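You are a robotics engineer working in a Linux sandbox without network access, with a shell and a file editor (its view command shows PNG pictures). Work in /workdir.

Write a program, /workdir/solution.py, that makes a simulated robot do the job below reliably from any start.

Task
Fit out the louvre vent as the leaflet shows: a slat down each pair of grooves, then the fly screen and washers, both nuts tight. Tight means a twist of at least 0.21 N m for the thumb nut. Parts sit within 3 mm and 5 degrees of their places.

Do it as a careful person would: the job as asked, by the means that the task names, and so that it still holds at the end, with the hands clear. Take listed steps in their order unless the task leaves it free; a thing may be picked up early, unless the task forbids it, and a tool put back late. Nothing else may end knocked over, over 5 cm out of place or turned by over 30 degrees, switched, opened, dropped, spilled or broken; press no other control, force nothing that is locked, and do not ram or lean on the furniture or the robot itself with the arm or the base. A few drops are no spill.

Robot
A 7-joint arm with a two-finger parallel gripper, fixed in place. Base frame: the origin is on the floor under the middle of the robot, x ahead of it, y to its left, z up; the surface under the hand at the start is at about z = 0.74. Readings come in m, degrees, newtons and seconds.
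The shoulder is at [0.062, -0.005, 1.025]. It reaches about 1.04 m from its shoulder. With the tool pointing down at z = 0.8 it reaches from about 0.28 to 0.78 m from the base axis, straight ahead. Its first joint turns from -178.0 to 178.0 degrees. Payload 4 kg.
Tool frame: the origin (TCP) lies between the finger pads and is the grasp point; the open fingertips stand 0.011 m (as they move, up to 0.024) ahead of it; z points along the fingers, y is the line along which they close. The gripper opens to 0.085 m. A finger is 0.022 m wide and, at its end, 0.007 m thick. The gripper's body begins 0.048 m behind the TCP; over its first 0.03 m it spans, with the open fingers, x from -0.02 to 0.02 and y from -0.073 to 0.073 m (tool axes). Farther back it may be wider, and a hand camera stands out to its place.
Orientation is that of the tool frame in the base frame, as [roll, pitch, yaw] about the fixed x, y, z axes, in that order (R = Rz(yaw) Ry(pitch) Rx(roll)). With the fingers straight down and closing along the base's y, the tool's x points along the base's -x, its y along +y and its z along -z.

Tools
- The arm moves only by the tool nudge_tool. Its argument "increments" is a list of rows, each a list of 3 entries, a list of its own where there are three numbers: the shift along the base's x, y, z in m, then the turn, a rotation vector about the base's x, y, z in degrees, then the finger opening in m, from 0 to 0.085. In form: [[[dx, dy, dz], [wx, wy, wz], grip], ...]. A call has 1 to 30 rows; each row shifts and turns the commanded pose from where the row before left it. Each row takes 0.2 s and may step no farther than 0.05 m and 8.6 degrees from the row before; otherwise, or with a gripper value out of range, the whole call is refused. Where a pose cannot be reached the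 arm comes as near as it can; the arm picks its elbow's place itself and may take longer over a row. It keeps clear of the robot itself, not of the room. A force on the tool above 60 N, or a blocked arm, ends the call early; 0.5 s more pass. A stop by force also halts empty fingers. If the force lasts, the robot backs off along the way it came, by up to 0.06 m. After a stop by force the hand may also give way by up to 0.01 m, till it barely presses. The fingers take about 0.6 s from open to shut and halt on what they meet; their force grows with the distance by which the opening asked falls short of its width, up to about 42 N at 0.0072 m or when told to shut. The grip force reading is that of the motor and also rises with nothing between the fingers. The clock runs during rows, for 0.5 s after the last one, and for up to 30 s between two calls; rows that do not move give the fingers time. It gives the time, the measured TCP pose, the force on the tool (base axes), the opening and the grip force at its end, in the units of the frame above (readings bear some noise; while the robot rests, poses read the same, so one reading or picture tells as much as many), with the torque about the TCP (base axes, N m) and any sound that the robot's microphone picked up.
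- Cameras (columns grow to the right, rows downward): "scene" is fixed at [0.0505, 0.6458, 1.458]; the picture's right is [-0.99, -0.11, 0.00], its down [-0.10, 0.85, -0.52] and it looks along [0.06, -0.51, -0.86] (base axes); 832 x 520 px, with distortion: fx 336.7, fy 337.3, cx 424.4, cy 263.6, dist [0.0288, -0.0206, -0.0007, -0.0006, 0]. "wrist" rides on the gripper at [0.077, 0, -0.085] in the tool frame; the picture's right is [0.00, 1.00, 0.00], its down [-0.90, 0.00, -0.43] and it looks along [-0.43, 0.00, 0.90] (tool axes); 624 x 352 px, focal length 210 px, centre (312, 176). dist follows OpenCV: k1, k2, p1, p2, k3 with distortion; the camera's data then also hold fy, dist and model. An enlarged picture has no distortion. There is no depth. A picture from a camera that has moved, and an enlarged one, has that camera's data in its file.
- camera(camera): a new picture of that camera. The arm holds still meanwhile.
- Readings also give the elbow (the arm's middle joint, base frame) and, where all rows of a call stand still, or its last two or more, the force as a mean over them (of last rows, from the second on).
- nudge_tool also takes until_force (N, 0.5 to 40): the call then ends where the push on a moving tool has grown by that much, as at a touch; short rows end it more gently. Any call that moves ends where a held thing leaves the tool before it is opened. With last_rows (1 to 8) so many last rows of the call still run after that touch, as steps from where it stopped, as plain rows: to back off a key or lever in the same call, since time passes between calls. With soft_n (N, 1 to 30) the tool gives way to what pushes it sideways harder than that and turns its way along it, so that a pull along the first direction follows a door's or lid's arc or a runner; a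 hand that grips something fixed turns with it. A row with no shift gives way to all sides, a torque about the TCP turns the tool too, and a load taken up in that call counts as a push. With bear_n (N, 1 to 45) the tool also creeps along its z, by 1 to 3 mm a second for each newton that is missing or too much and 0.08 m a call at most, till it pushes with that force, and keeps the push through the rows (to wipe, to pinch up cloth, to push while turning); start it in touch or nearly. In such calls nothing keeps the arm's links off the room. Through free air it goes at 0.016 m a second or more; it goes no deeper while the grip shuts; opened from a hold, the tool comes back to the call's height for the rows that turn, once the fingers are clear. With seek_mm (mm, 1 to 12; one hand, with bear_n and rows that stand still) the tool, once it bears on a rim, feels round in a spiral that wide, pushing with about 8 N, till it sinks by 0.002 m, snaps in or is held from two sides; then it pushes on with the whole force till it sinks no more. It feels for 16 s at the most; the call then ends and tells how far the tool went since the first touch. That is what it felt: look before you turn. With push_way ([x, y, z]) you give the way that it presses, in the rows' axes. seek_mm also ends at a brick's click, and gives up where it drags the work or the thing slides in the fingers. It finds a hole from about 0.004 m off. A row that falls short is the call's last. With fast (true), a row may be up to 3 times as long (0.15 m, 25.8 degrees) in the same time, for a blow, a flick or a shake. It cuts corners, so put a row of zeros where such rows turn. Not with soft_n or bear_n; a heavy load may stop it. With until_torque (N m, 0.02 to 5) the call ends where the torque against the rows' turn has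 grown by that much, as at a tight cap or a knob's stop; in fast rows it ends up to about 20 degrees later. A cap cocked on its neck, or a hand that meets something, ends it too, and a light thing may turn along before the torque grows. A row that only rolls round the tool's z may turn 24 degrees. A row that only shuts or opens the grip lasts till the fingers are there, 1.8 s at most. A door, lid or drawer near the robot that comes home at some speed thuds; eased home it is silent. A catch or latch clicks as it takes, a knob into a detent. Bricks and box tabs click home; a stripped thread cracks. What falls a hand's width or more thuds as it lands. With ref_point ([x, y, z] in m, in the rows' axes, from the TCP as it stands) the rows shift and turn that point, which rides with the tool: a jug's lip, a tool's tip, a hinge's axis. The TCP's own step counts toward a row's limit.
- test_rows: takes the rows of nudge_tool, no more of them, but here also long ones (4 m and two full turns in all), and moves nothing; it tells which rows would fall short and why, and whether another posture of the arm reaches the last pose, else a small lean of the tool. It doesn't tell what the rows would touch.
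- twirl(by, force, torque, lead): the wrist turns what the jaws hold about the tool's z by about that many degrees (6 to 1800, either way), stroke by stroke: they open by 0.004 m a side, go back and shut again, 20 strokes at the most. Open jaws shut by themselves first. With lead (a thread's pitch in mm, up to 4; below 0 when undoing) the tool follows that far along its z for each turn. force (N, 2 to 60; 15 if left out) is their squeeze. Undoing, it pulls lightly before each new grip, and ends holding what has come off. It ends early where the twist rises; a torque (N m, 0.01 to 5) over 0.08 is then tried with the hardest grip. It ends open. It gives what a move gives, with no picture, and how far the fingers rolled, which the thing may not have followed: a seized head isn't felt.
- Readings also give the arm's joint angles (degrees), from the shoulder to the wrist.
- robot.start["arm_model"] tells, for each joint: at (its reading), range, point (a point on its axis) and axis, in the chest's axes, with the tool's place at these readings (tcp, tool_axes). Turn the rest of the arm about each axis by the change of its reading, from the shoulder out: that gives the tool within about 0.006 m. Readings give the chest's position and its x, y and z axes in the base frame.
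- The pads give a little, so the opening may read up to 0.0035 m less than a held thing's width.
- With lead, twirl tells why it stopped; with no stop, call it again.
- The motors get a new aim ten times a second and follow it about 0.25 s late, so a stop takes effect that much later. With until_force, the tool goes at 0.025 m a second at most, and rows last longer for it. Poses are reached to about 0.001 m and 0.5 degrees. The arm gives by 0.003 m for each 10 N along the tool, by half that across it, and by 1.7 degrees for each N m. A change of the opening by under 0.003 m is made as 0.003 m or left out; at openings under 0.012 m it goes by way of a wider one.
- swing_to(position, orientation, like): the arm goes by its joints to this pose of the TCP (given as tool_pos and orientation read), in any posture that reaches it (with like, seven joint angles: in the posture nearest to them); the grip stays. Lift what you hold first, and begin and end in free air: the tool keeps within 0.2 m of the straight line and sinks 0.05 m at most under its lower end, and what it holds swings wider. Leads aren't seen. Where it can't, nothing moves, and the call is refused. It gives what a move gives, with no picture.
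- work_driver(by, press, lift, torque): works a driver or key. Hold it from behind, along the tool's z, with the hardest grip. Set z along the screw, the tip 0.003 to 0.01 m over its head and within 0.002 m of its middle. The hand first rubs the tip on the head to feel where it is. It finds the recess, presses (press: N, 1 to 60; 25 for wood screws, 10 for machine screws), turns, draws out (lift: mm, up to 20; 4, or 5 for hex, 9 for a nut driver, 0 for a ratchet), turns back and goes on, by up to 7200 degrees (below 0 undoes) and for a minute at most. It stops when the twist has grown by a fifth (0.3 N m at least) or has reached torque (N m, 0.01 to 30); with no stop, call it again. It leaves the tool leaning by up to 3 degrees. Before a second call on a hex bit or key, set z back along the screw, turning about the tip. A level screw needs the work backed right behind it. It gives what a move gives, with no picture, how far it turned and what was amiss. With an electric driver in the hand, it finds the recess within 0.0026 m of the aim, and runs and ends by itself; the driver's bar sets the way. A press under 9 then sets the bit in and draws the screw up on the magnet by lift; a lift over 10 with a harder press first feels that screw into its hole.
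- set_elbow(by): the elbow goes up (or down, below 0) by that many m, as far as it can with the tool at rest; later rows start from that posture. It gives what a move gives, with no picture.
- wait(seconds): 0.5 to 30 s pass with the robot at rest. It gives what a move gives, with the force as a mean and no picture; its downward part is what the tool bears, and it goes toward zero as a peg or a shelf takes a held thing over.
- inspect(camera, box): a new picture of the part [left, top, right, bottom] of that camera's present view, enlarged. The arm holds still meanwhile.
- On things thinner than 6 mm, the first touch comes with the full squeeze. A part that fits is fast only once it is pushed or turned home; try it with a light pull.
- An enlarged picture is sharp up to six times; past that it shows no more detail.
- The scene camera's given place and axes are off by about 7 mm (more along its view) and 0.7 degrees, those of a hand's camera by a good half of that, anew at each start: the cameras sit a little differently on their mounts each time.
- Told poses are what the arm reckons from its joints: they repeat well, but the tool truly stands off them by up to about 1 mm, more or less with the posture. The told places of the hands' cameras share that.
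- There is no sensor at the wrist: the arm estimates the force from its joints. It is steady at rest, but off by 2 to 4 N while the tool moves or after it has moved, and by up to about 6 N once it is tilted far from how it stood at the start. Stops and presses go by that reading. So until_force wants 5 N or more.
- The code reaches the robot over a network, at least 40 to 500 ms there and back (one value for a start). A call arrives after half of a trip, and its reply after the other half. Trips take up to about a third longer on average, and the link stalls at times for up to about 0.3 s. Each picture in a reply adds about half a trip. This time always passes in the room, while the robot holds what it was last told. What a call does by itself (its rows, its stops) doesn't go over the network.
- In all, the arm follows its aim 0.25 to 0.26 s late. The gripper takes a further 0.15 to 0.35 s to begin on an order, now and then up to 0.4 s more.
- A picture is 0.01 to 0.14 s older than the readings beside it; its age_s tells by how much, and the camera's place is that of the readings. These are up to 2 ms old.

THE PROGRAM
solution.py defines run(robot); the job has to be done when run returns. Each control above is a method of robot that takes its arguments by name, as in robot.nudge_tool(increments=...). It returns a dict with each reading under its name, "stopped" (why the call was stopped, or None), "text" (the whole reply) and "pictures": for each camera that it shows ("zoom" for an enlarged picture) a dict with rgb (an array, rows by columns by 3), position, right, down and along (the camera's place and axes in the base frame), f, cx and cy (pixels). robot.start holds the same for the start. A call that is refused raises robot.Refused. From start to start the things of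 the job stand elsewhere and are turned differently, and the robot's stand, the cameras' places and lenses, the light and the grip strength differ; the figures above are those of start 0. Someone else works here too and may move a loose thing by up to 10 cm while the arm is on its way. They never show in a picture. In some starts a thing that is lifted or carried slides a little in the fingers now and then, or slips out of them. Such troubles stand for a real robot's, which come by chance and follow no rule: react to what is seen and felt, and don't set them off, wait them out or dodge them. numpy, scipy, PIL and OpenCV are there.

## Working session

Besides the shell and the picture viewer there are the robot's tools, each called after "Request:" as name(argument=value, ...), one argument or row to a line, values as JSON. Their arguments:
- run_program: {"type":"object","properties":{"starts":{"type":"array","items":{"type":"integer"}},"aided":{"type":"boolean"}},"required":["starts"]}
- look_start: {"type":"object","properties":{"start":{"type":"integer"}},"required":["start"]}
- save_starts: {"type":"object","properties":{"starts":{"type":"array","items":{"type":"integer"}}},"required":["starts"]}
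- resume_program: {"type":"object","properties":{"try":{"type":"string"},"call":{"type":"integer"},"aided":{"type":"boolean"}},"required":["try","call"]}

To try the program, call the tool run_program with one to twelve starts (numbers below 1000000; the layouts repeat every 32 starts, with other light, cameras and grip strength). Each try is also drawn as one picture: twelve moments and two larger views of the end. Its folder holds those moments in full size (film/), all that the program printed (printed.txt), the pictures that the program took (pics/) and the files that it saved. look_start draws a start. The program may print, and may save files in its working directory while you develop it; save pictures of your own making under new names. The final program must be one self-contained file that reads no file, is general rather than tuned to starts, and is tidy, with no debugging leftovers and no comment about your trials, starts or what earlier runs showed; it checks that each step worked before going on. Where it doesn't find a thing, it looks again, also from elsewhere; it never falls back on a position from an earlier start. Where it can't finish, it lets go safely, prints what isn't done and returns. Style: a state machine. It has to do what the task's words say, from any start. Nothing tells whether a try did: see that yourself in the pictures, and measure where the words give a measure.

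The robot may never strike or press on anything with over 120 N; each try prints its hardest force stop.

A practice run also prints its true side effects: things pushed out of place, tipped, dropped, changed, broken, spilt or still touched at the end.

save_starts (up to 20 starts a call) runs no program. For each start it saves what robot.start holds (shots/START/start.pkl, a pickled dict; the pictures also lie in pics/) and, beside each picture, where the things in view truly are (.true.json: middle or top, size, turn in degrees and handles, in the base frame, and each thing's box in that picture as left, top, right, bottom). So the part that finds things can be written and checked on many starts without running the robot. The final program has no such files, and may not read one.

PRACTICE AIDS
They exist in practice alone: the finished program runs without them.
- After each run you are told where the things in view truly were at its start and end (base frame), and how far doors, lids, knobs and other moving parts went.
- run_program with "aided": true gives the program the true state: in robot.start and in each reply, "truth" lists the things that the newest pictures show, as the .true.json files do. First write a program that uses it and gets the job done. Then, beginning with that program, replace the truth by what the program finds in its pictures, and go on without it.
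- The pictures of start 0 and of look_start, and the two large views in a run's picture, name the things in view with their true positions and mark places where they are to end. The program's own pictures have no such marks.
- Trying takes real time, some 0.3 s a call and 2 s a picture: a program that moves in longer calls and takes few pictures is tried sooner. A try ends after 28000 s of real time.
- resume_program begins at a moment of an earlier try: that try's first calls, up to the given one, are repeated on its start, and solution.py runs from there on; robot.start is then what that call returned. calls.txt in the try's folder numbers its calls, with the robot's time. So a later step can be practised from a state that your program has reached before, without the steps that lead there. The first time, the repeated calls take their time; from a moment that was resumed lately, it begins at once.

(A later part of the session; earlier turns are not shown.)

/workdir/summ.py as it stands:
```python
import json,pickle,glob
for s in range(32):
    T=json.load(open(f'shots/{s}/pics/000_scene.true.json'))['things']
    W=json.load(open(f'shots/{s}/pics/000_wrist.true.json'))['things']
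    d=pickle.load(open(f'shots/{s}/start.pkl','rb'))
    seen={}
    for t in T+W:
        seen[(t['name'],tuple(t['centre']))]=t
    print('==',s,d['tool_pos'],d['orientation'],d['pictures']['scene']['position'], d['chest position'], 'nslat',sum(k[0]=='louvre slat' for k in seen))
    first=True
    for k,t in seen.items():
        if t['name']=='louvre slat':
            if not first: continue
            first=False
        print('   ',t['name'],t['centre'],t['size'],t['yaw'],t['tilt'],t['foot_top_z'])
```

View /workdir/m_scene0.png

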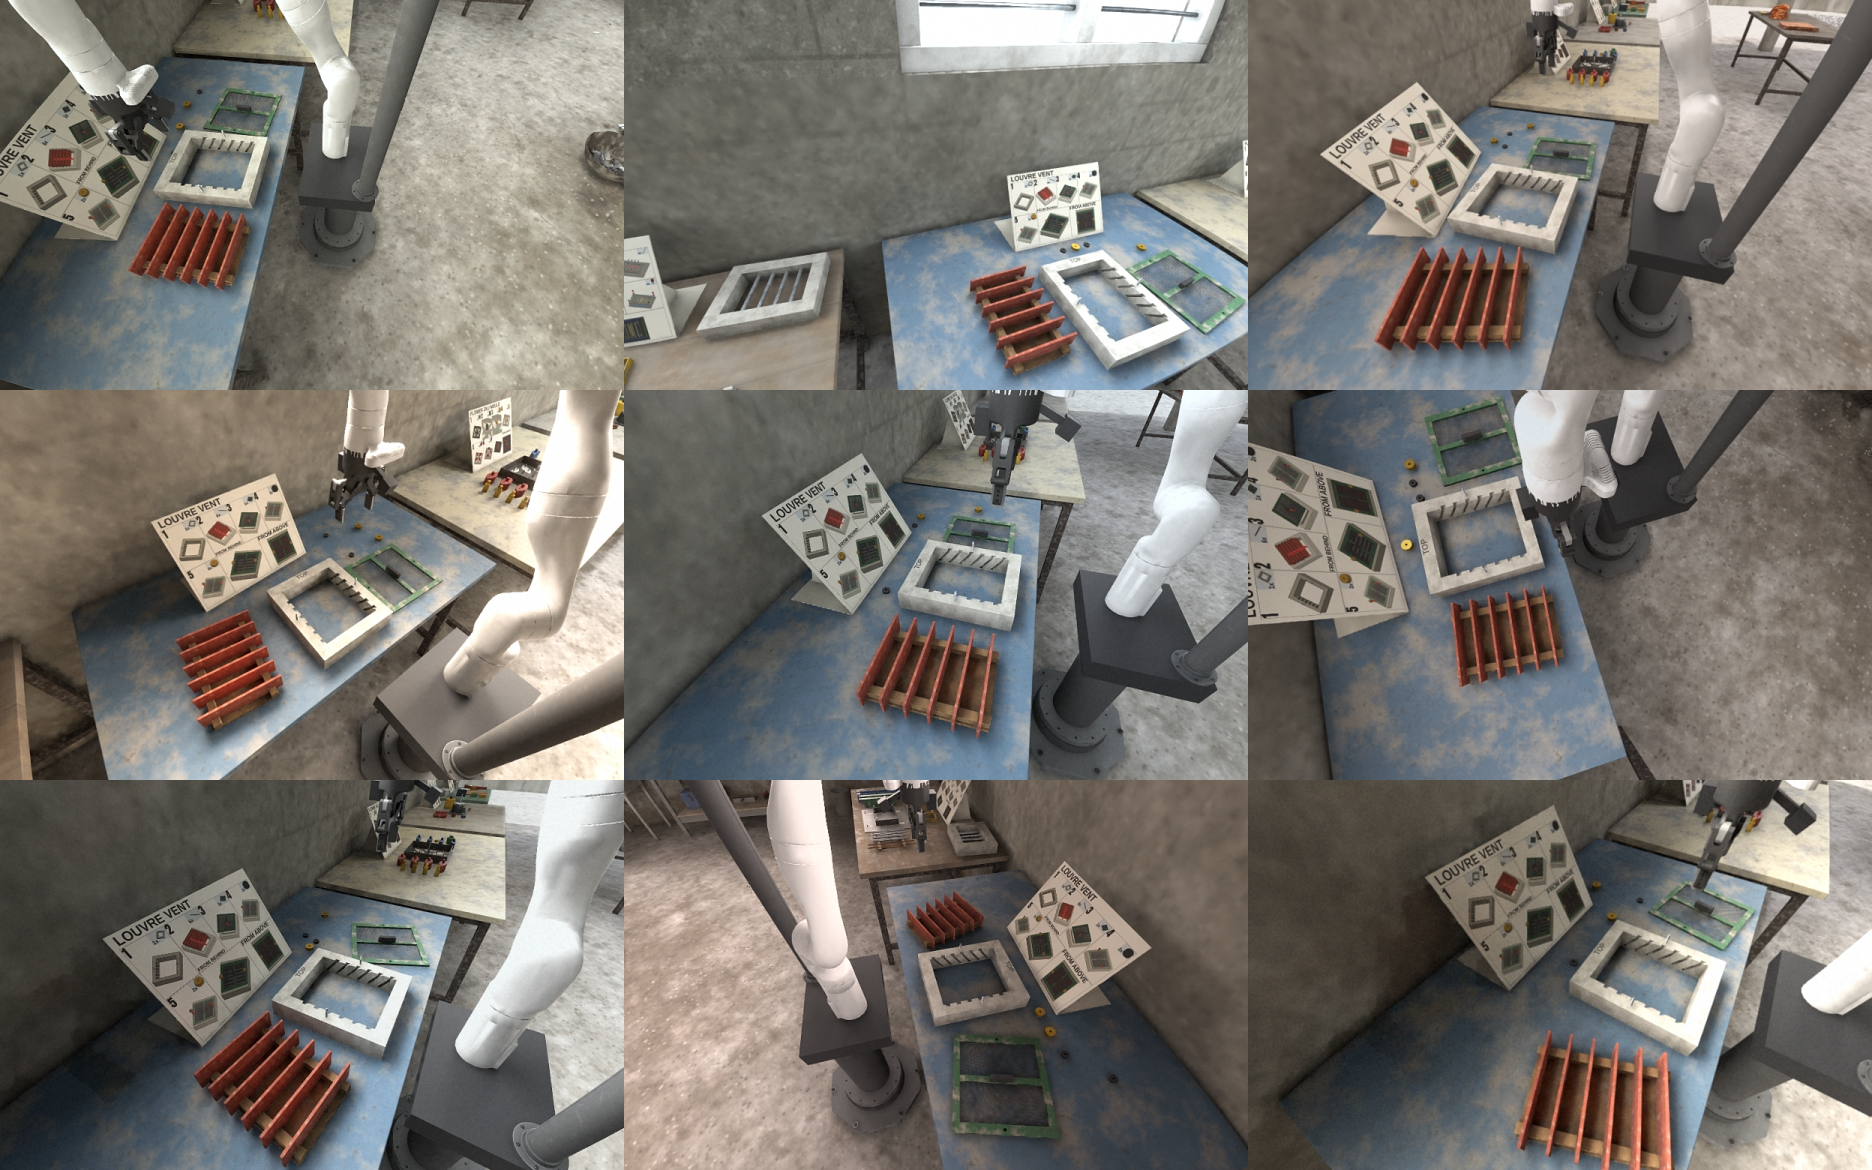

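View /workdir/m_wrist0.png

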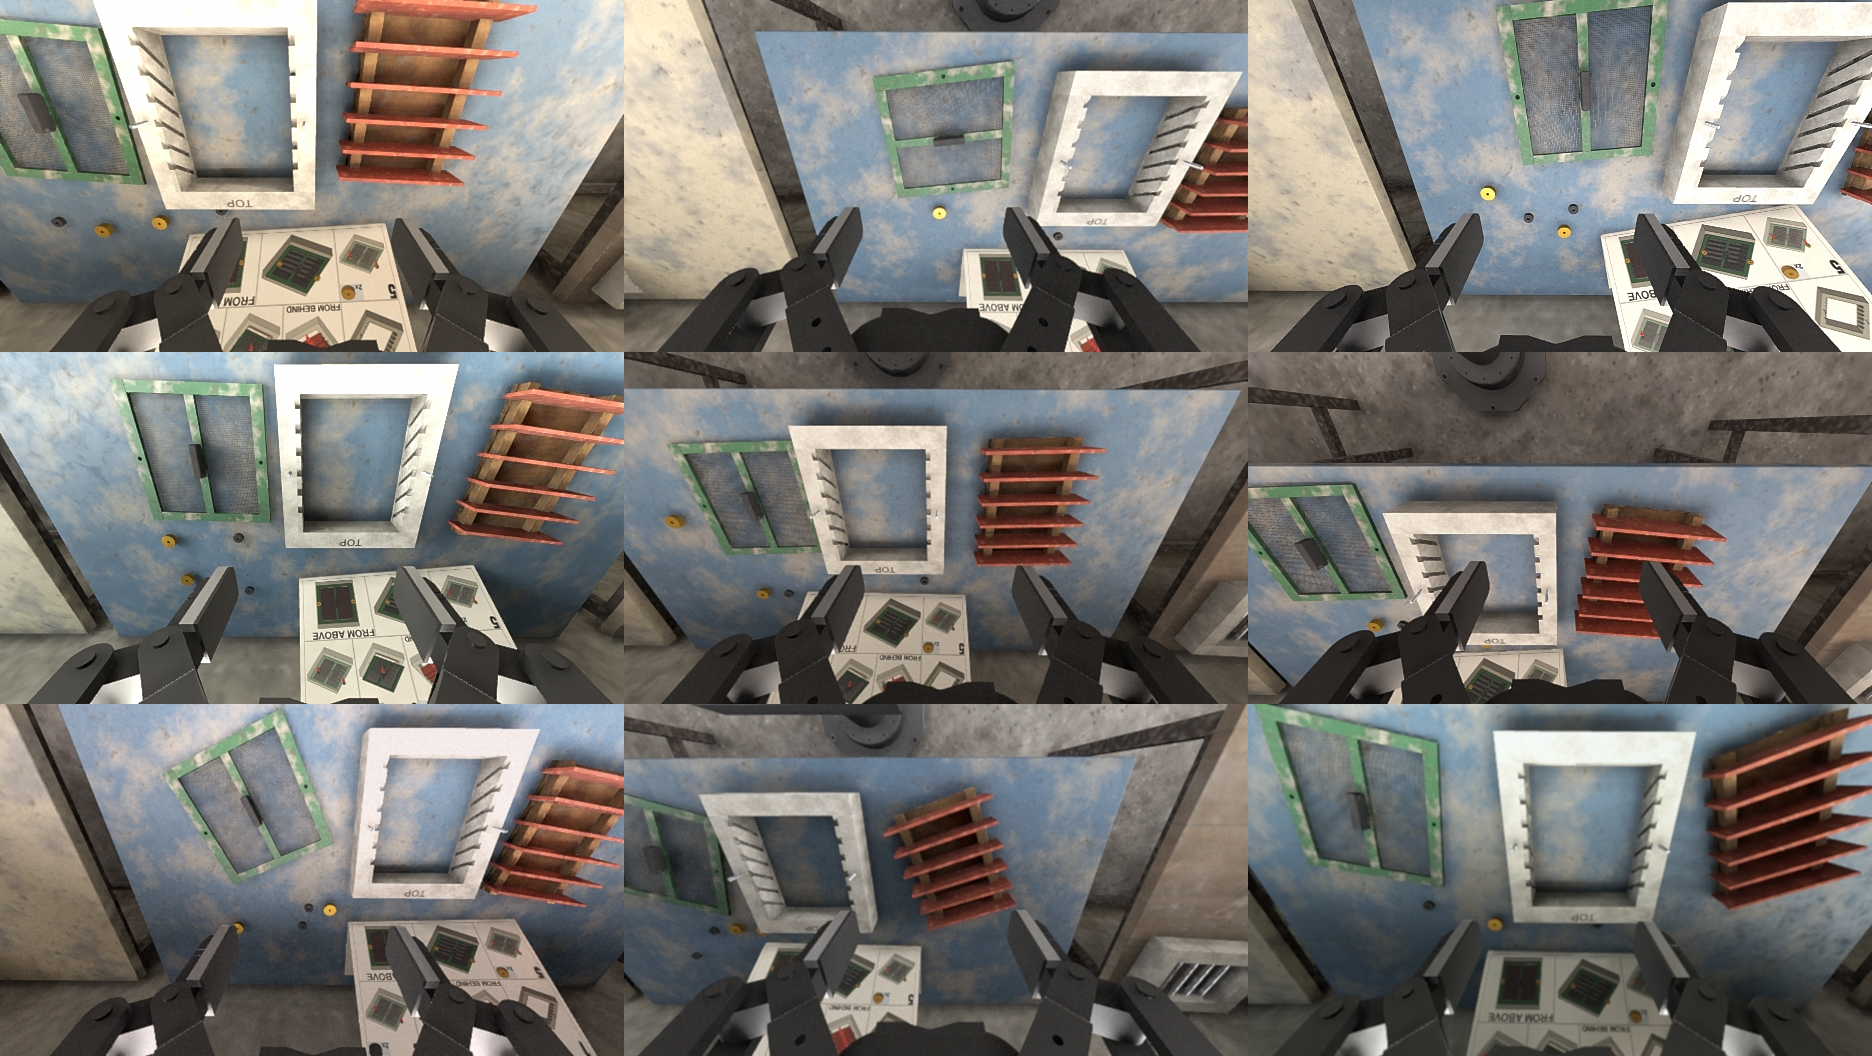

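```bash
cd /workdir; python3 summ.py | tail -52
```

```text
    louvre frame [0.45, 0.2, 0.782] [0.26, 0.3, 0.085] -90.0 0 [0.74, 0.825]
== 26 [0.4503, 0.3041, 1.0365] [180.0, 0.0, 180.0] [ 0.4012 -0.4953  1.4584] [0.0, -0.0002, 1.0248] nslat 6
    louvre slat [0.453, 0.376, 0.775] [0.204, 0.006, 0.054] -64.0 0 [0.748, 0.802]
    fly screen [0.517, -0.214, 0.755] [0.25, 0.25, 0.03] -90.0 0 [0.74, 0.77]
    rubber washer [0.747, -0.005, 0.744] [0.022, 0.022, 0.008] 35.0 0 [0.74, 0.748]
    rubber washer [0.767, 0.076, 0.744] [0.022, 0.022, 0.008] 89.0 0 [0.74, 0.748]
    thumb nut [0.73, -0.304, 0.748] [0.03, 0.03, 0.016] 83.0 0 [0.74, 0.756]
    thumb nut [0.708, -0.105, 0.748] [0.03, 0.03, 0.016] -41.0 0 [0.74, 0.756]
    slat rack [0.557, 0.427, 0.753] [0.17, 0.27, 0.026] -64.0 0 [0.74, 0.766]
    louvre frame [0.55, 0.1, 0.782] [0.26, 0.3, 0.085] -90.0 0 [0.74, 0.825]
== 27 [0.3938, 0.3023, 1.0082] [-180.0, 0.0, 180.0] [0.4019 0.4972 1.4576] [-0.0002, -0.0, 1.025] nslat 6
    louvre slat [0.298, 0.438, 0.775] [0.204, 0.006, 0.054] -97.0 0 [0.748, 0.802]
    fly screen [0.37, -0.178, 0.755] [0.25, 0.25, 0.03] -75.0 0 [0.74, 0.77]
    rubber washer [0.578, 0.1, 0.744] [0.022, 0.022, 0.008] 171.0 0 [0.74, 0.748]
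    rubber washer [0.55, -0.119, 0.744] [0.022, 0.022, 0.008] -4.0 0 [0.74, 0.748]
    thumb nut [0.572, -0.047, 0.748] [0.03, 0.03, 0.016] 95.0 0 [0.74, 0.756]
    thumb nut [0.604, -0.163, 0.748] [0.03, 0.03, 0.016] -87.0 0 [0.74, 0.756]
    louvre frame [0.4, 0.15, 0.782] [0.26, 0.3, 0.085] -90.0 0 [0.74, 0.825]
    slat rack [0.412, 0.424, 0.753] [0.17, 0.27, 0.026] -97.0 0 [0.74, 0.766]
    leaflet [0.752, 0.152, 0.873] [0.42, 0.193, 0.265] -94.0 0 [0.74, 1.005]
== 28 [0.3572, 0.2897, 1.0109] [-180.0, 0.0, 180.0] [ 0.222  -0.6438  1.4601] [0.0001, -0.0002, 1.0247] nslat 6
    louvre slat [0.333, 0.508, 0.775] [0.204, 0.006, 0.054] -84.0 0 [0.748, 0.802]
    fly screen [0.413, -0.116, 0.755] [0.25, 0.25, 0.03] 92.0 0 [0.74, 0.77]
    rubber washer [0.563, 0.041, 0.744] [0.022, 0.022, 0.008] 173.0 0 [0.74, 0.748]
    rubber washer [0.659, 0.026, 0.744] [0.022, 0.022, 0.008] -177.0 0 [0.74, 0.748]
    thumb nut [0.641, -0.134, 0.748] [0.03, 0.03, 0.016] 135.0 0 [0.74, 0.756]
    thumb nut [0.582, -0.049, 0.748] [0.03, 0.03, 0.016] 79.0 0 [0.74, 0.756]
    louvre frame [0.45, 0.2, 0.782] [0.26, 0.3, 0.085] -90.0 0 [0.74, 0.825]
    slat rack [0.448, 0.52, 0.753] [0.17, 0.27, 0.026] -84.0 0 [0.74, 0.766]
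== 29 [0.1591, 0.3409, 1.1053] [180.0, 0.0, -179.9] [0.4003 0.6463 1.4578] [0.0, 0.0001, 1.0249] nslat 6
    louvre slat [0.4, 0.568, 0.775] [0.204, 0.006, 0.054] -114.0 0 [0.748, 0.802]
    fly screen [0.447, -0.133, 0.755] [0.25, 0.25, 0.03] 179.0 0 [0.74, 0.77]
    rubber washer [0.618, -0.144, 0.744] [0.022, 0.022, 0.008] 82.0 0 [0.74, 0.748]
    rubber washer [0.664, -0.041, 0.744] [0.022, 0.022, 0.008] 164.0 0 [0.74, 0.748]
    thumb nut [0.641, 0.3, 0.748] [0.03, 0.03, 0.016] -134.0 0 [0.74, 0.756]
    thumb nut [0.663, -0.193, 0.748] [0.03, 0.03, 0.016] 26.0 0 [0.74, 0.756]
== 30 [0.4109, -0.1068, 1.098] [-180.0, -0.1, -180.0] [0.4036 0.646  1.4588] [0.0001, 0.0001, 1.0247] nslat 6
    louvre slat [0.341, 0.515, 0.775] [0.204, 0.006, 0.054] -95.0 0 [0.748, 0.802]
    fly screen [0.4, -0.097, 0.755] [0.25, 0.25, 0.03] -86.0 0 [0.74, 0.77]
    rubber washer [0.639, 0.28, 0.744] [0.022, 0.022, 0.008] 12.0 0 [0.74, 0.748]
    rubber washer [0.577, -0.057, 0.744] [0.022, 0.022, 0.008] 105.0 0 [0.74, 0.748]
    thumb nut [0.589, -0.31, 0.748] [0.03, 0.03, 0.016] -112.0 0 [0.74, 0.756]
    thumb nut [0.686, -0.059, 0.748] [0.03, 0.03, 0.016] 85.0 0 [0.74, 0.756]
== 31 [0.3296, 0.309, 1.0907] [180.0, 0.0, -179.9] [0.4018 0.645  1.2988] [-0.0, -0.0, 1.025] nslat 6
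    louvre slat [0.294, 0.493, 0.775] [0.204, 0.006, 0.054] -91.0 0 [0.748, 0.802]
    fly screen [0.345, -0.105, 0.755] [0.25, 0.25, 0.03] -84.0 0 [0.74, 0.77]
    rubber washer [0.592, 0.194, 0.744] [0.022, 0.022, 0.008] 26.0 0 [0.74, 0.748]
    rubber washer [0.535, -0.125, 0.744] [0.022, 0.022, 0.008] -91.0 0 [0.74, 0.748]
    thumb nut [0.564, 0.02, 0.748] [0.03, 0.03, 0.016] 52.0 0 [0.74, 0.756]
    thumb nut [0.59, -0.063, 0.748] [0.03, 0.03, 0.016] 33.0 0 [0.74, 0.756]
    louvre frame [0.4, 0.2, 0.782] [0.26, 0.3, 0.085] -90.0 0 [0.74, 0.825]
    slat rack [0.409, 0.492, 0.753] [0.17, 0.27, 0.026] -91.0 0 [0.74, 0.766]
```

View /workdir/m_scene1.png

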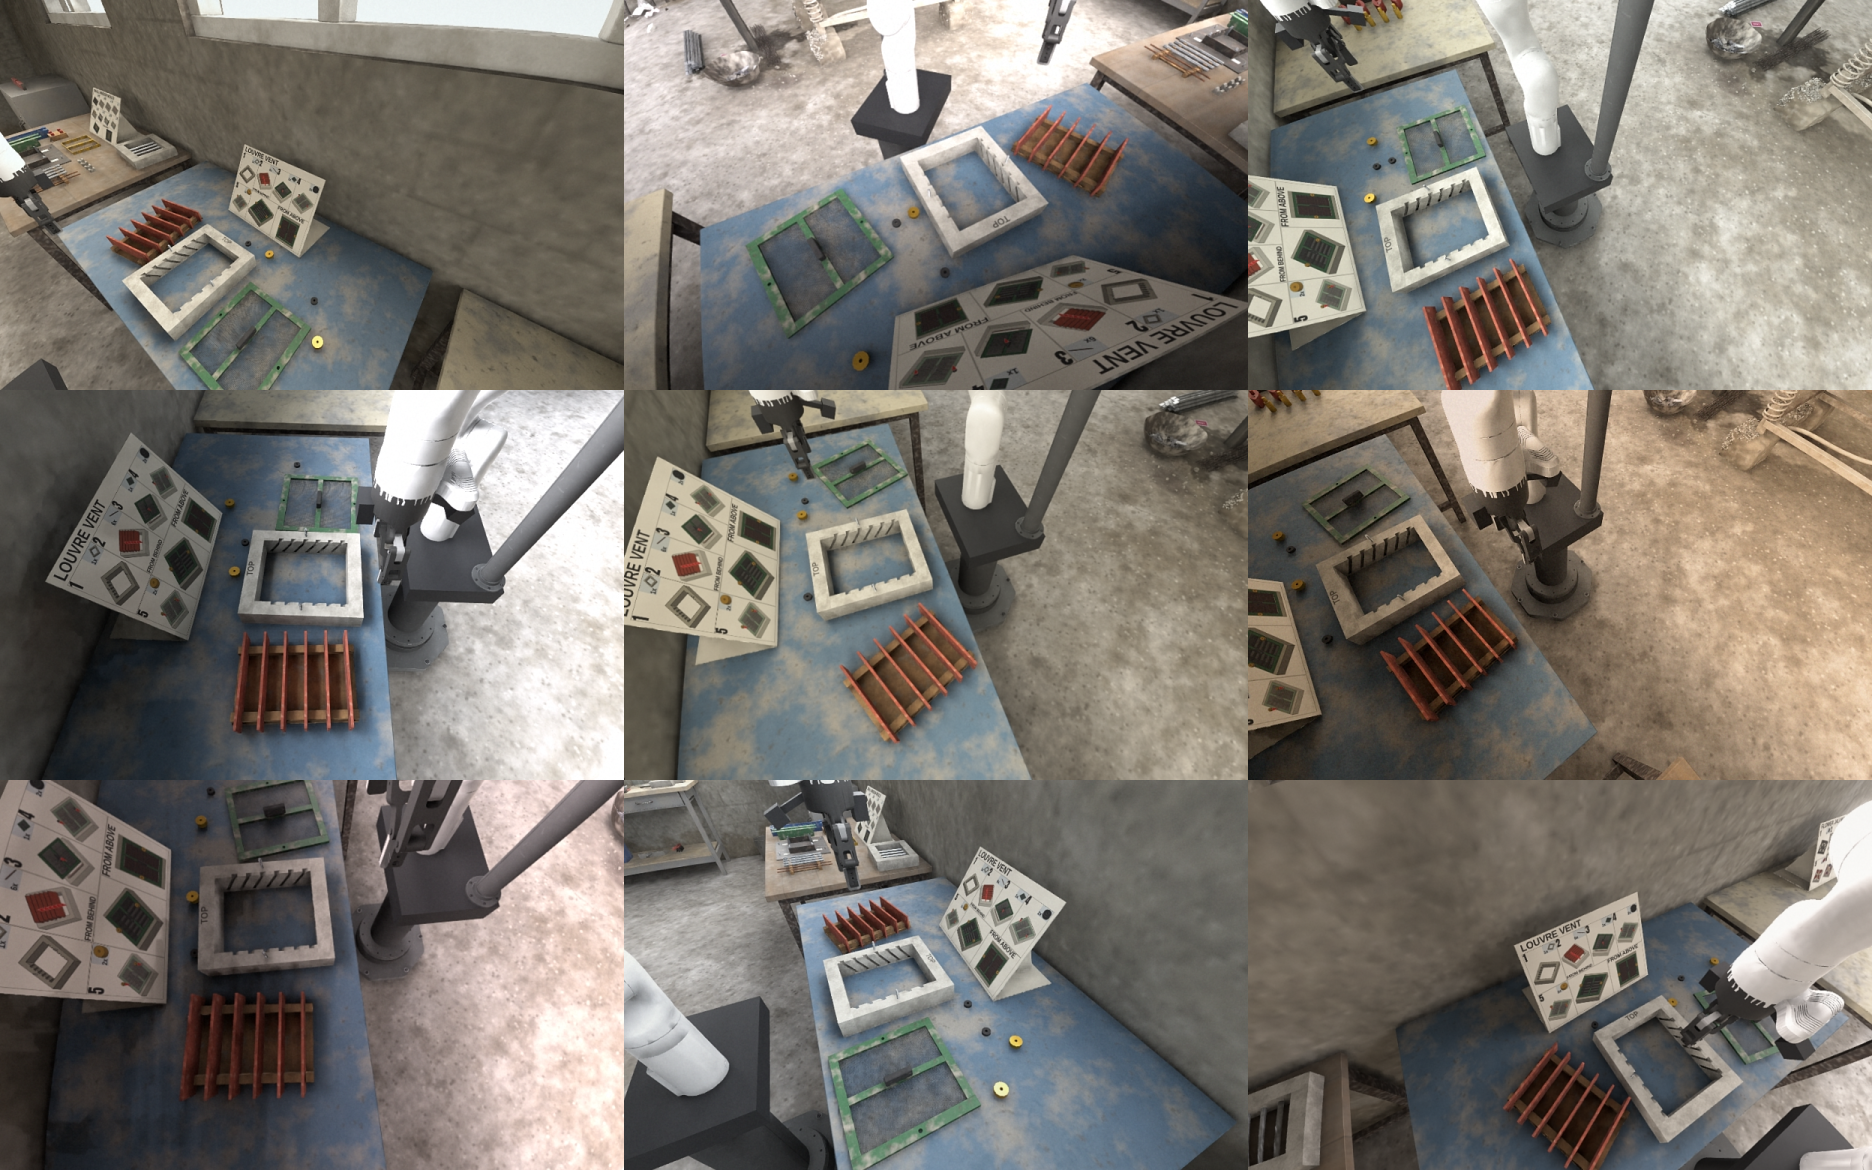

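View /workdir/m_scene2.png

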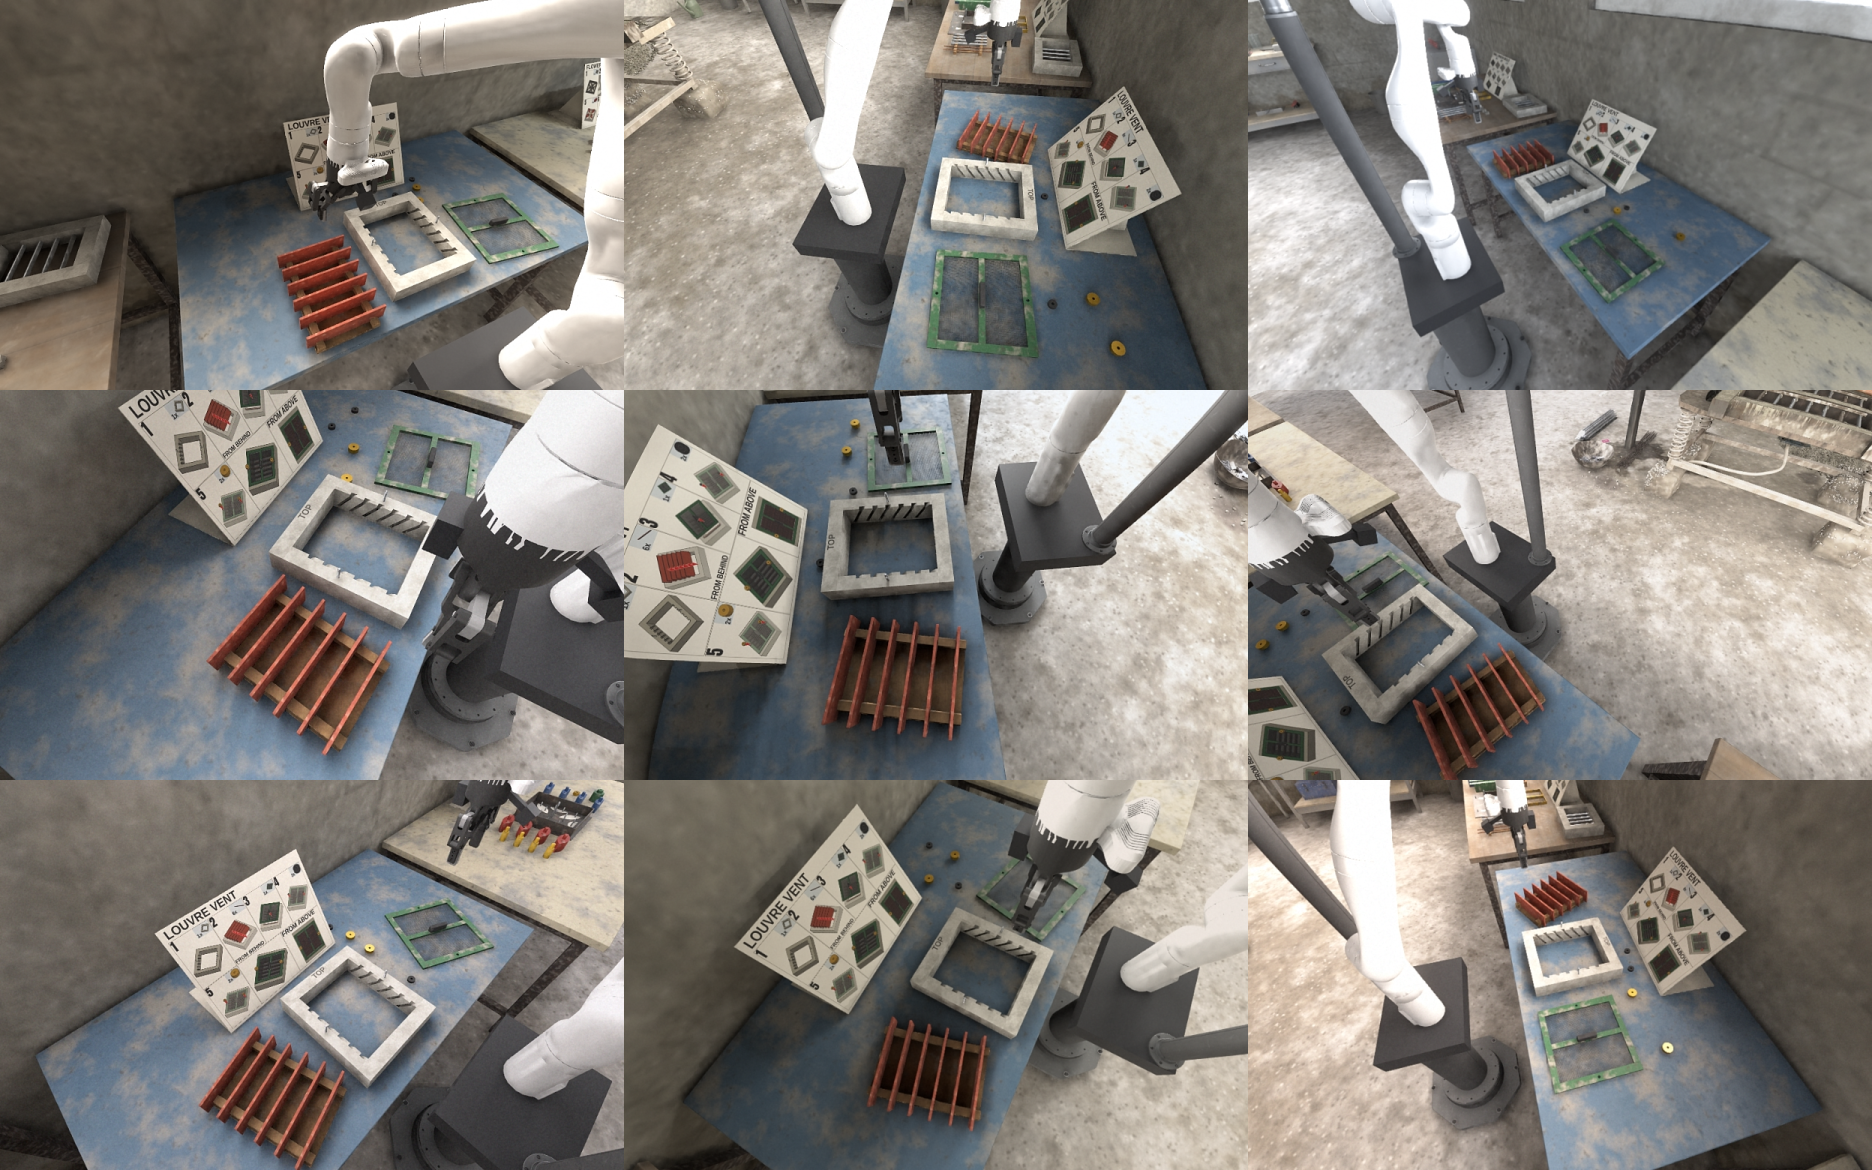

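```bash
cd /workdir; cat > lib0.py <<'E'
import numpy as np, cv2, pickle
from scipy.spatial.transform import Rotation as Rot
def Rof(r): return Rot.from_euler('xyz', r['orientation'], degrees=True).as_matrix()
def Rz(d): return Rot.from_euler('z', d, degrees=True).as_matrix()
def Ry(d): return Rot.from_euler('y', d, degrees=True).as_matrix()
def Rx(d): return Rot.from_euler('x', d, degrees=True).as_matrix()
DOWN=np.diag([-1.,1,-1])
class Arm:
    def __init__(s, robot):
        s.r=robot; s.last=robot.start; s.grip=0.085; s.n=0
    @property
    def p(s): return np.array(s.last['tool_pos'])
    @property
    def R(s): return Rof(s.last)
    def go(s,p,R=None,grip=None,step=0.04,ang=8,**kw):
        if grip is not None: s.grip=grip
        R=s.R if R is None else R
        d=np.array(p)-s.p; w=Rot.from_matrix(R@s.R.T).as_rotvec(degrees=True)
        n=int(max(1,np.ceil(np.linalg.norm(d)/step),np.ceil(np.linalg.norm(w)/ang)))
        k=0
        while k<n:
            m=min(30,n-k)
            s.last=s.r.nudge_tool(increments=[[list(map(float,d/n)),list(map(float,w/n)),s.grip]]*m,**kw)
            k+=m
            if s.last['stopped']: print('STOP',s.last['stopped']); break
        return s.last
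    def save(s,r,name):
        pickle.dump(r,open(f'{name}.pkl','wb'))
        for c,p in r.get('pictures',{}).items():
            cv2.imwrite(f'{name}_{c}.png',p['rgb'][:,:,::-1])
E
cat lib0.py > solution.py; cat >> solution.py <<'E'
def run(robot):
    a=Arm(robot)
    print(robot.start.keys())
    print(robot.start.get('truth'))
    r=a.go([0.60,0.22,0.98],Ry(-35)@DOWN); print(r['text']); print(r.keys(), r['pictures'].keys())
    r=robot.camera(camera='wrist'); a.save(r,'leaf'); print(r['text'])
    for i,b in enumerate([[100,0,312,120],[312,0,524,120],[100,100,312,220],[312,100,524,220]]):
        r=robot.inspect(camera='wrist',box=b); a.save(r,f'leafz{i}'); print(r['text']); print({k:(v if k!='rgb' else v.shape) for k,v in r['pictures']['zoom'].items()})
    r=a.go([0.45,0.15,0.95],Ry(25)@DOWN); print(r['text'])
    r=robot.camera(camera='wrist'); a.save(r,'frame')
    r=robot.inspect(camera='wrist',box=[156,0,468,176]); a.save(r,'framez')
    r=robot.inspect(camera='scene',box=[200,160,370,290]); a.save(r,'framescene')
    r=a.go([0.45,0.25,0.88],Rz(-90)@DOWN); print(r['text'])
    r=robot.camera(camera='wrist'); a.save(r,'frame2')
    r=robot.inspect(camera='wrist',box=[156,100,468,276]); a.save(r,'frame2z')
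    r=a.go([0.44,-0.16,0.92],DOWN); print(r['text'])
    r=robot.camera(camera='wrist'); a.save(r,'screen')
    r=robot.inspect(camera='wrist',box=[156,0,468,200]); a.save(r,'screenz')
    r=a.go([0.675,-0.2,0.80],DOWN); print(r['text'])
    r=robot.camera(camera='wrist'); a.save(r,'nuts')
    r=robot.inspect(camera='wrist',box=[180,100,440,250]); a.save(r,'nutsz')
    r=a.go([0.5,0.0,1.0],DOWN)
    r=a.go([0.42,0.43,0.92],DOWN); print(r['text'])
    r=robot.camera(camera='wrist'); a.save(r,'rack')
E
```

```text
(no output)
```

Request:
run_program(
  starts=[0],
  aided=true,
)

```text
start 0: the program ran to its end; ended at 27 s after 22 calls; force stops 0; side effects: none; picture: runs/003_start0/film.png
truly, at the start (base frame, m): louvre slat middle [0.312, 0.433, 0.775], turned -93.0 degrees; louvre slat middle [0.358, 0.43, 0.775], turned -93.0 degrees; louvre slat middle [0.404, 0.428, 0.775], turned -93.0 degrees; louvre slat middle [0.45, 0.426, 0.775], turned -93.0 degrees; louvre slat middle [0.496, 0.423, 0.775], turned -93.0 degrees; louvre slat middle [0.542, 0.421, 0.775], turned -93.0 degrees; fly screen middle [0.444, -0.16, 0.755], turned -94.0 degrees; rubber washer middle [0.668, -0.256, 0.744], turned 113.0 degrees; rubber washer middle [0.636, 0.091, 0.744], turned 62.0 degrees; thumb nut middle [0.684, -0.162, 0.748], turned -6.0 degrees; thumb nut middle [0.663, -0.037, 0.748], turned -91.0 degrees; louvre frame middle [0.45, 0.15, 0.782], turned -90.0 degrees; slat rack middle [0.427, 0.427, 0.753], turned -93.0 degrees; leaflet middle [0.78, 0.228, 0.873], turned -86.0 degrees
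truly, at the end (base frame, m): louvre slat middle [0.312, 0.433, 0.775], turned -93.0 degrees; louvre slat middle [0.358, 0.43, 0.775], turned -93.0 degrees; louvre slat middle [0.404, 0.428, 0.775], turned -93.0 degrees; louvre slat middle [0.45, 0.426, 0.775], turned -93.0 degrees; louvre slat middle [0.496, 0.423, 0.775], turned -93.0 degrees; louvre slat middle [0.542, 0.421, 0.775], turned -93.0 degrees; fly screen middle [0.444, -0.16, 0.755], turned -94.0 degrees; rubber washer middle [0.668, -0.256, 0.744], turned 113.0 degrees; thumb nut middle [0.684, -0.162, 0.748], turned -6.0 degrees; thumb nut middle [0.663, -0.037, 0.748], turned -91.0 degrees; slat rack middle [0.427, 0.427, 0.753], turned -93.0 degrees; louvre frame middle [0.45, 0.15, 0.782], turned -90.0 degrees; leaflet middle [0.78, 0.228, 0.873], turned -86.0 degrees
': 622.9, 'cy': 222.9, 'age_s': 0.019, 'rgb': (352, 624, 3)}
2.93 times; it has an f, cx and cy of its own
{'position': array([0.4878, 0.2202, 1.0056]), 'right': array([0.0028, 1.    , 0.0016]), 'down': array([ 0.4934, -0.0027,  0.8698]), 'along': array([ 0.8698, -0.0017, -0.4935]), 'f': 617.2, 'cx': 1.1, 'cy': 222.9, 'age_s': 0.048, 'rgb': (352, 624, 3)}
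time_s: 6.8
tool_pos: [0.4507, 0.1494, 0.9493]
orientation: [179.8, -24.7, -179.7]
contact_force: [-1.6, 1.8, 1.9]
moment: [-0.28, -0.39, 0.06]
finger_gap: 0.0853
grip_force: 0.1
joint angles: [3.6, 39.4, -22.3, 76.5, 4.1, 89.3, 155.4]
elbow: [0.3251, 0.0112, 1.3521]
joints allow a turn about the tool's z of: [360.0, -60.0]
chest position: [0.0002, 0.0, 1.0249]
chest axes: [[1.0, 0.0, 0.0], [0.0, 1.0, 0.0], [0.0, 0.0, 1.0]]
time_s: 11.7
tool_pos: [0.4495, 0.2504, 0.8805]
orientation: [-179.9, 0.0, 89.8]
contact_force: [-0.4, 0.9, -0.1]
moment: [-0.24, -0.18, 0.1]
finger_gap: 0.0853
grip_force: 0.1
joint angles: [34.5, 31.0, 3.0, 97.5, -2.1, 51.6, 59.2]
elbow: [0.242, 0.1188, 1.385]
joints allow a turn about the tool's z of: [290.0, -170.0]
chest position: [0.0002, 0.0, 1.0249]
chest axes: [[1.0, 0.0, 0.0], [0.0, 1.0, 0.0], [0.0, 0.0, 1.0]]
time_s: 16.0
tool_pos: [0.4396, -0.1609, 0.9198]
orientation: [179.7, 0.2, -179.8]
contact_force: [0.8, 0.0, 0.1]
moment: [-0.17, 0.0, -0.1]
finger_gap: 0.0853
grip_force: 0.0
joint angles: [-61.1, 34.1, -57.3, 102.7, 32.1, 61.3, 172.4]
elbow: [0.1643, -0.207, 1.3761]
joints allow a turn about the tool's z of: [360.0, -40.0]
chest position: [0.0002, 0.0, 1.0249]
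chest axes: [[1.0, 0.0, 0.0], [0.0, 1.0, 0.0], [0.0, 0.0, 1.0]]
time_s: 19.4
tool_pos: [0.6748, -0.199, 0.7994]
orientation: [-179.7, -0.7, 180.0]
contact_force: [0.1, 0.2, 0.8]
moment: [-0.14, -0.24, 0.0]
finger_gap: 0.0853
grip_force: 0.0
joint angles: [-34.5, 67.9, -49.1, 53.5, 46.9, 75.4, 175.4]
elbow: [0.375, -0.226, 1.1869]
joints allow a turn about the tool's z of: [360.0, 0.0]
chest position: [0.0002, 0.0, 1.0249]
chest axes: [[1.0, 0.0, 0.0], [0.0, 1.0, 0.0], [0.0, 0.0, 1.0]]
time_s: 26.6
tool_pos: [0.4199, 0.4295, 0.9194]
orientation: [-179.7, 0.0, -180.0]
contact_force: [0.0, 0.0, 0.7]
moment: [-0.16, -0.17, -0.01]
finger_gap: 0.0853
grip_force: 0.0
joint angles: [26.4, 49.6, -50.6, 70.9, 37.4, 76.2, 104.7]
elbow: [0.347, 0.1339, 1.302]
joints allow a turn about the tool's z of: [340.0, -80.0]
chest position: [0.0002, 0.0, 1.0249]
chest axes: [[1.0, 0.0001, 0.0], [-0.0001, 1.0, 0.0], [0.0, 0.0, 1.0]]
```

```bash
cd /workdir; ls . runs/003_start0 runs/003_start0/*/; cat runs/003_start0/calls.txt; head -c 4500 runs/003_start0/printed.txt | tail -c 2500
```

```text
.:
lib0.py
m_scene0.png
m_scene1.png
m_scene2.png
m_scene3.png
m_wrist0.png
m_wrist1.png
m_wrist2.png
m_wrist3.png
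pics
runs
shots
solution.py
start0
summ.py

runs/003_start0:
calls.txt
film
film.png
frame.pkl
frame2.pkl
frame2_wrist.png
frame2z.pkl
frame2z_zoom.png
frame_wrist.png
framescene.pkl
framescene_zoom.png
framez.pkl
framez_zoom.png
leaf.pkl
leaf_wrist.png
leafz0.pkl
leafz0_zoom.png
leafz1.pkl
leafz1_zoom.png
leafz2.pkl
leafz2_zoom.png
leafz3.pkl
leafz3_zoom.png
nuts.pkl
nuts_wrist.png
nutsz.pkl
nutsz_zoom.png
pics
printed.txt
rack.pkl
rack_wrist.png
screen.pkl
screen_wrist.png
screenz.pkl
screenz_zoom.png
solution.py

runs/003_start0/film/:
00_0s.png
01_0s.png
02_7s.png
03_7s.png
04_12s.png
05_12s.png
06_19s.png
07_19s.png
08_27s.png
09_27s.png
10_27s.png
11_27s.png

runs/003_start0/pics/:
000_scene.json
000_scene.png
000_wrist.json
000_wrist.png
002_wrist.json
002_wrist.png
003_zoom.json
003_zoom.png
004_zoom.json
004_zoom.png
005_zoom.json
005_zoom.png
006_zoom.json
006_zoom.png
009_wrist.json
009_wrist.png
010_zoom.json
010_zoom.png
011_zoom.json
011_zoom.png
013_wrist.json
013_wrist.png
015_zoom.json
015_zoom.png
017_wrist.json
017_wrist.png
018_zoom.json
018_zoom.png
021_wrist.json
021_wrist.png
022_zoom.json
022_zoom.png
026_wrist.json
026_wrist.png
1 1.7 s nudge_tool
2 2.1 s camera
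3 2.6 s inspect
4 3.2 s inspect
5 3.6 s inspect
6 4.2 s inspect
7 6.8 s nudge_tool
8 7.1 s camera
9 7.7 s inspect
10 8.2 s inspect
11 11.7 s nudge_tool
12 12.1 s camera
13 12.6 s inspect
14 16.0 s nudge_tool
15 16.4 s camera
16 17.0 s inspect
17 19.4 s nudge_tool
18 19.8 s camera
19 20.3 s inspect
20 23.3 s nudge_tool
21 26.6 s nudge_tool
22 26.9 s camera
.026], 'yaw': -93.0, 'tilt': 0, 'foot_top_z': [0.74, 0.766]}, {'name': 'leaflet', 'centre': [0.78, 0.228, 0.873], 'size': [0.42, 0.193, 0.265], 'yaw': -86.0, 'tilt': 0, 'foot_top_z': [0.74, 1.005]}]
time_s: 1.7
tool_pos: [0.5998, 0.2201, 0.9801]
orientation: [179.7, 34.8, 179.7]
contact_force: [-0.4, -0.1, 1.2]
moment: [-0.19, -0.29, -0.02]
finger_gap: 0.0853
grip_force: 0.0
joint angles: [29.5, 23.1, -2.1, 101.3, 37.7, 30.2, 119.8]
elbow: [0.206, 0.077, 1.412]
joints allow a turn about the tool's z of: [360.0, -70.0]
chest position: [0.0001, 0.0, 1.0249]
chest axes: [[1.0, 0.0, 0.0], [0.0, 1.0, 0.0], [0.0, 0.0, 1.0]]
dict_keys(['stopped', 'text', 'time_s', 'tool_pos', 'orientation', 'contact_force', 'moment', 'finger_gap', 'grip_force', 'joint angles', 'elbow', "joints allow a turn about the tool's z of", 'chest position', 'chest axes', 'truth', 'pictures']) dict_keys([])
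taken
2.93 times; it has an f, cx and cy of its own
{'position': array([0.4877, 0.2202, 1.0057]), 'right': array([0.0028, 1.    , 0.0016]), 'down': array([ 0.4933, -0.0027,  0.8699]), 'along': array([ 0.8699, -0.0016, -0.4933]), 'f': 617.2, 'cx': 622.9, 'cy': 516.3, 'age_s': 0.025, 'rgb': (352, 624, 3)}
2.93 times; it has an f, cx and cy of its own
{'position': array([0.4878, 0.2202, 1.0057]), 'right': array([0.0028, 1.    , 0.0016]), 'down': array([ 0.4934, -0.0028,  0.8698]), 'along': array([ 0.8698, -0.0017, -0.4934]), 'f': 617.2, 'cx': 1.1, 'cy': 516.3, 'age_s': 0.041, 'rgb': (352, 624, 3)}
2.93 times; it has an f, cx and cy of its own
{'position': array([0.4878, 0.2202, 1.0056]), 'right': array([0.0029, 1.    , 0.0015]), 'down': array([ 0.4935, -0.0027,  0.8698]), 'along': array([ 0.8698, -0.0017, -0.4935]), 'f': 617.2, 'cx': 622.9, 'cy': 222.9, 'age_s': 0.019, 'rgb': (352, 624, 3)}
2.93 times; it has an f, cx and cy of its own
{'position': array([0.4878, 0.2202, 1.0056]), 'right': array([0.0028, 1.    , 0.0016]), 'down': array([ 0.4934, -0.0027,  0.8698]), 'along': array([ 0.8698, -0.0017, -0.4935]), 'f': 617.2, 'cx': 1.1, 'cy': 222.9, 'age_s': 0.048, 'rgb': (352, 624, 3)}
time_s: 6.8
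tool_pos: [0.4507, 0.1494, 0.9493]
orientation: [179.8, -24.7, -179.7]
contact_force: [-1.6, 1.8, 1.9]
moment: [-0.28, -0.39, 0.06]
finger_gap: 0.0853
grip_force: 0.1
joint angles: [3.6, 39.4, -22.3, 76.5, 4.1, 89.3, 155.4]
elbow: [0.3251, 0.0112, 1.3521]
joints allow a turn about the tool's z of: [360.0, -60.0]
chest position: [0.0002, 0.0, 1.0249]
chest axes: [[1.0, 0.0, 0.0], [0.0, 1.0, 0.0], [0.0,
```

```bash
cd /workdir; cat > mont.py <<'E'
import sys,cv2,numpy as np
# mont.py out cols scale files...
out,cols,sc=sys.argv[1],int(sys.argv[2]),float(sys.argv[3])
ims=[cv2.imread(f) for f in sys.argv[4:]]
h,w=ims[0].shape[:2]; w=int(w*sc); h=int(h*sc)
ims=[cv2.resize(i,(w,h),interpolation=cv2.INTER_CUBIC if sc>1 else cv2.INTER_AREA) for i in ims]
while len(ims)%cols: ims.append(ims[0]*0)
cv2.imwrite(out,np.vstack([np.hstack(ims[i:i+cols]) for i in range(0,len(ims),cols)]))
E
cd runs/003_start0; python3 ../../mont.py ../../v1.png 2 1.3 leaf_wrist.png leafz0_zoom.png leafz2_zoom.png leafz3_zoom.png;  python3 ../../mont.py ../../v2.png 2 1.3 frame_wrist.png framez_zoom.png frame2_wrist.png frame2z_zoom.png framescene_zoom.png rack_wrist.png; python3 ../../mont.py ../../v3.png 2 1.3 screen_wrist.png screenz_zoom.png nuts_wrist.png nutsz_zoom.png
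```

```text
(no output)
```

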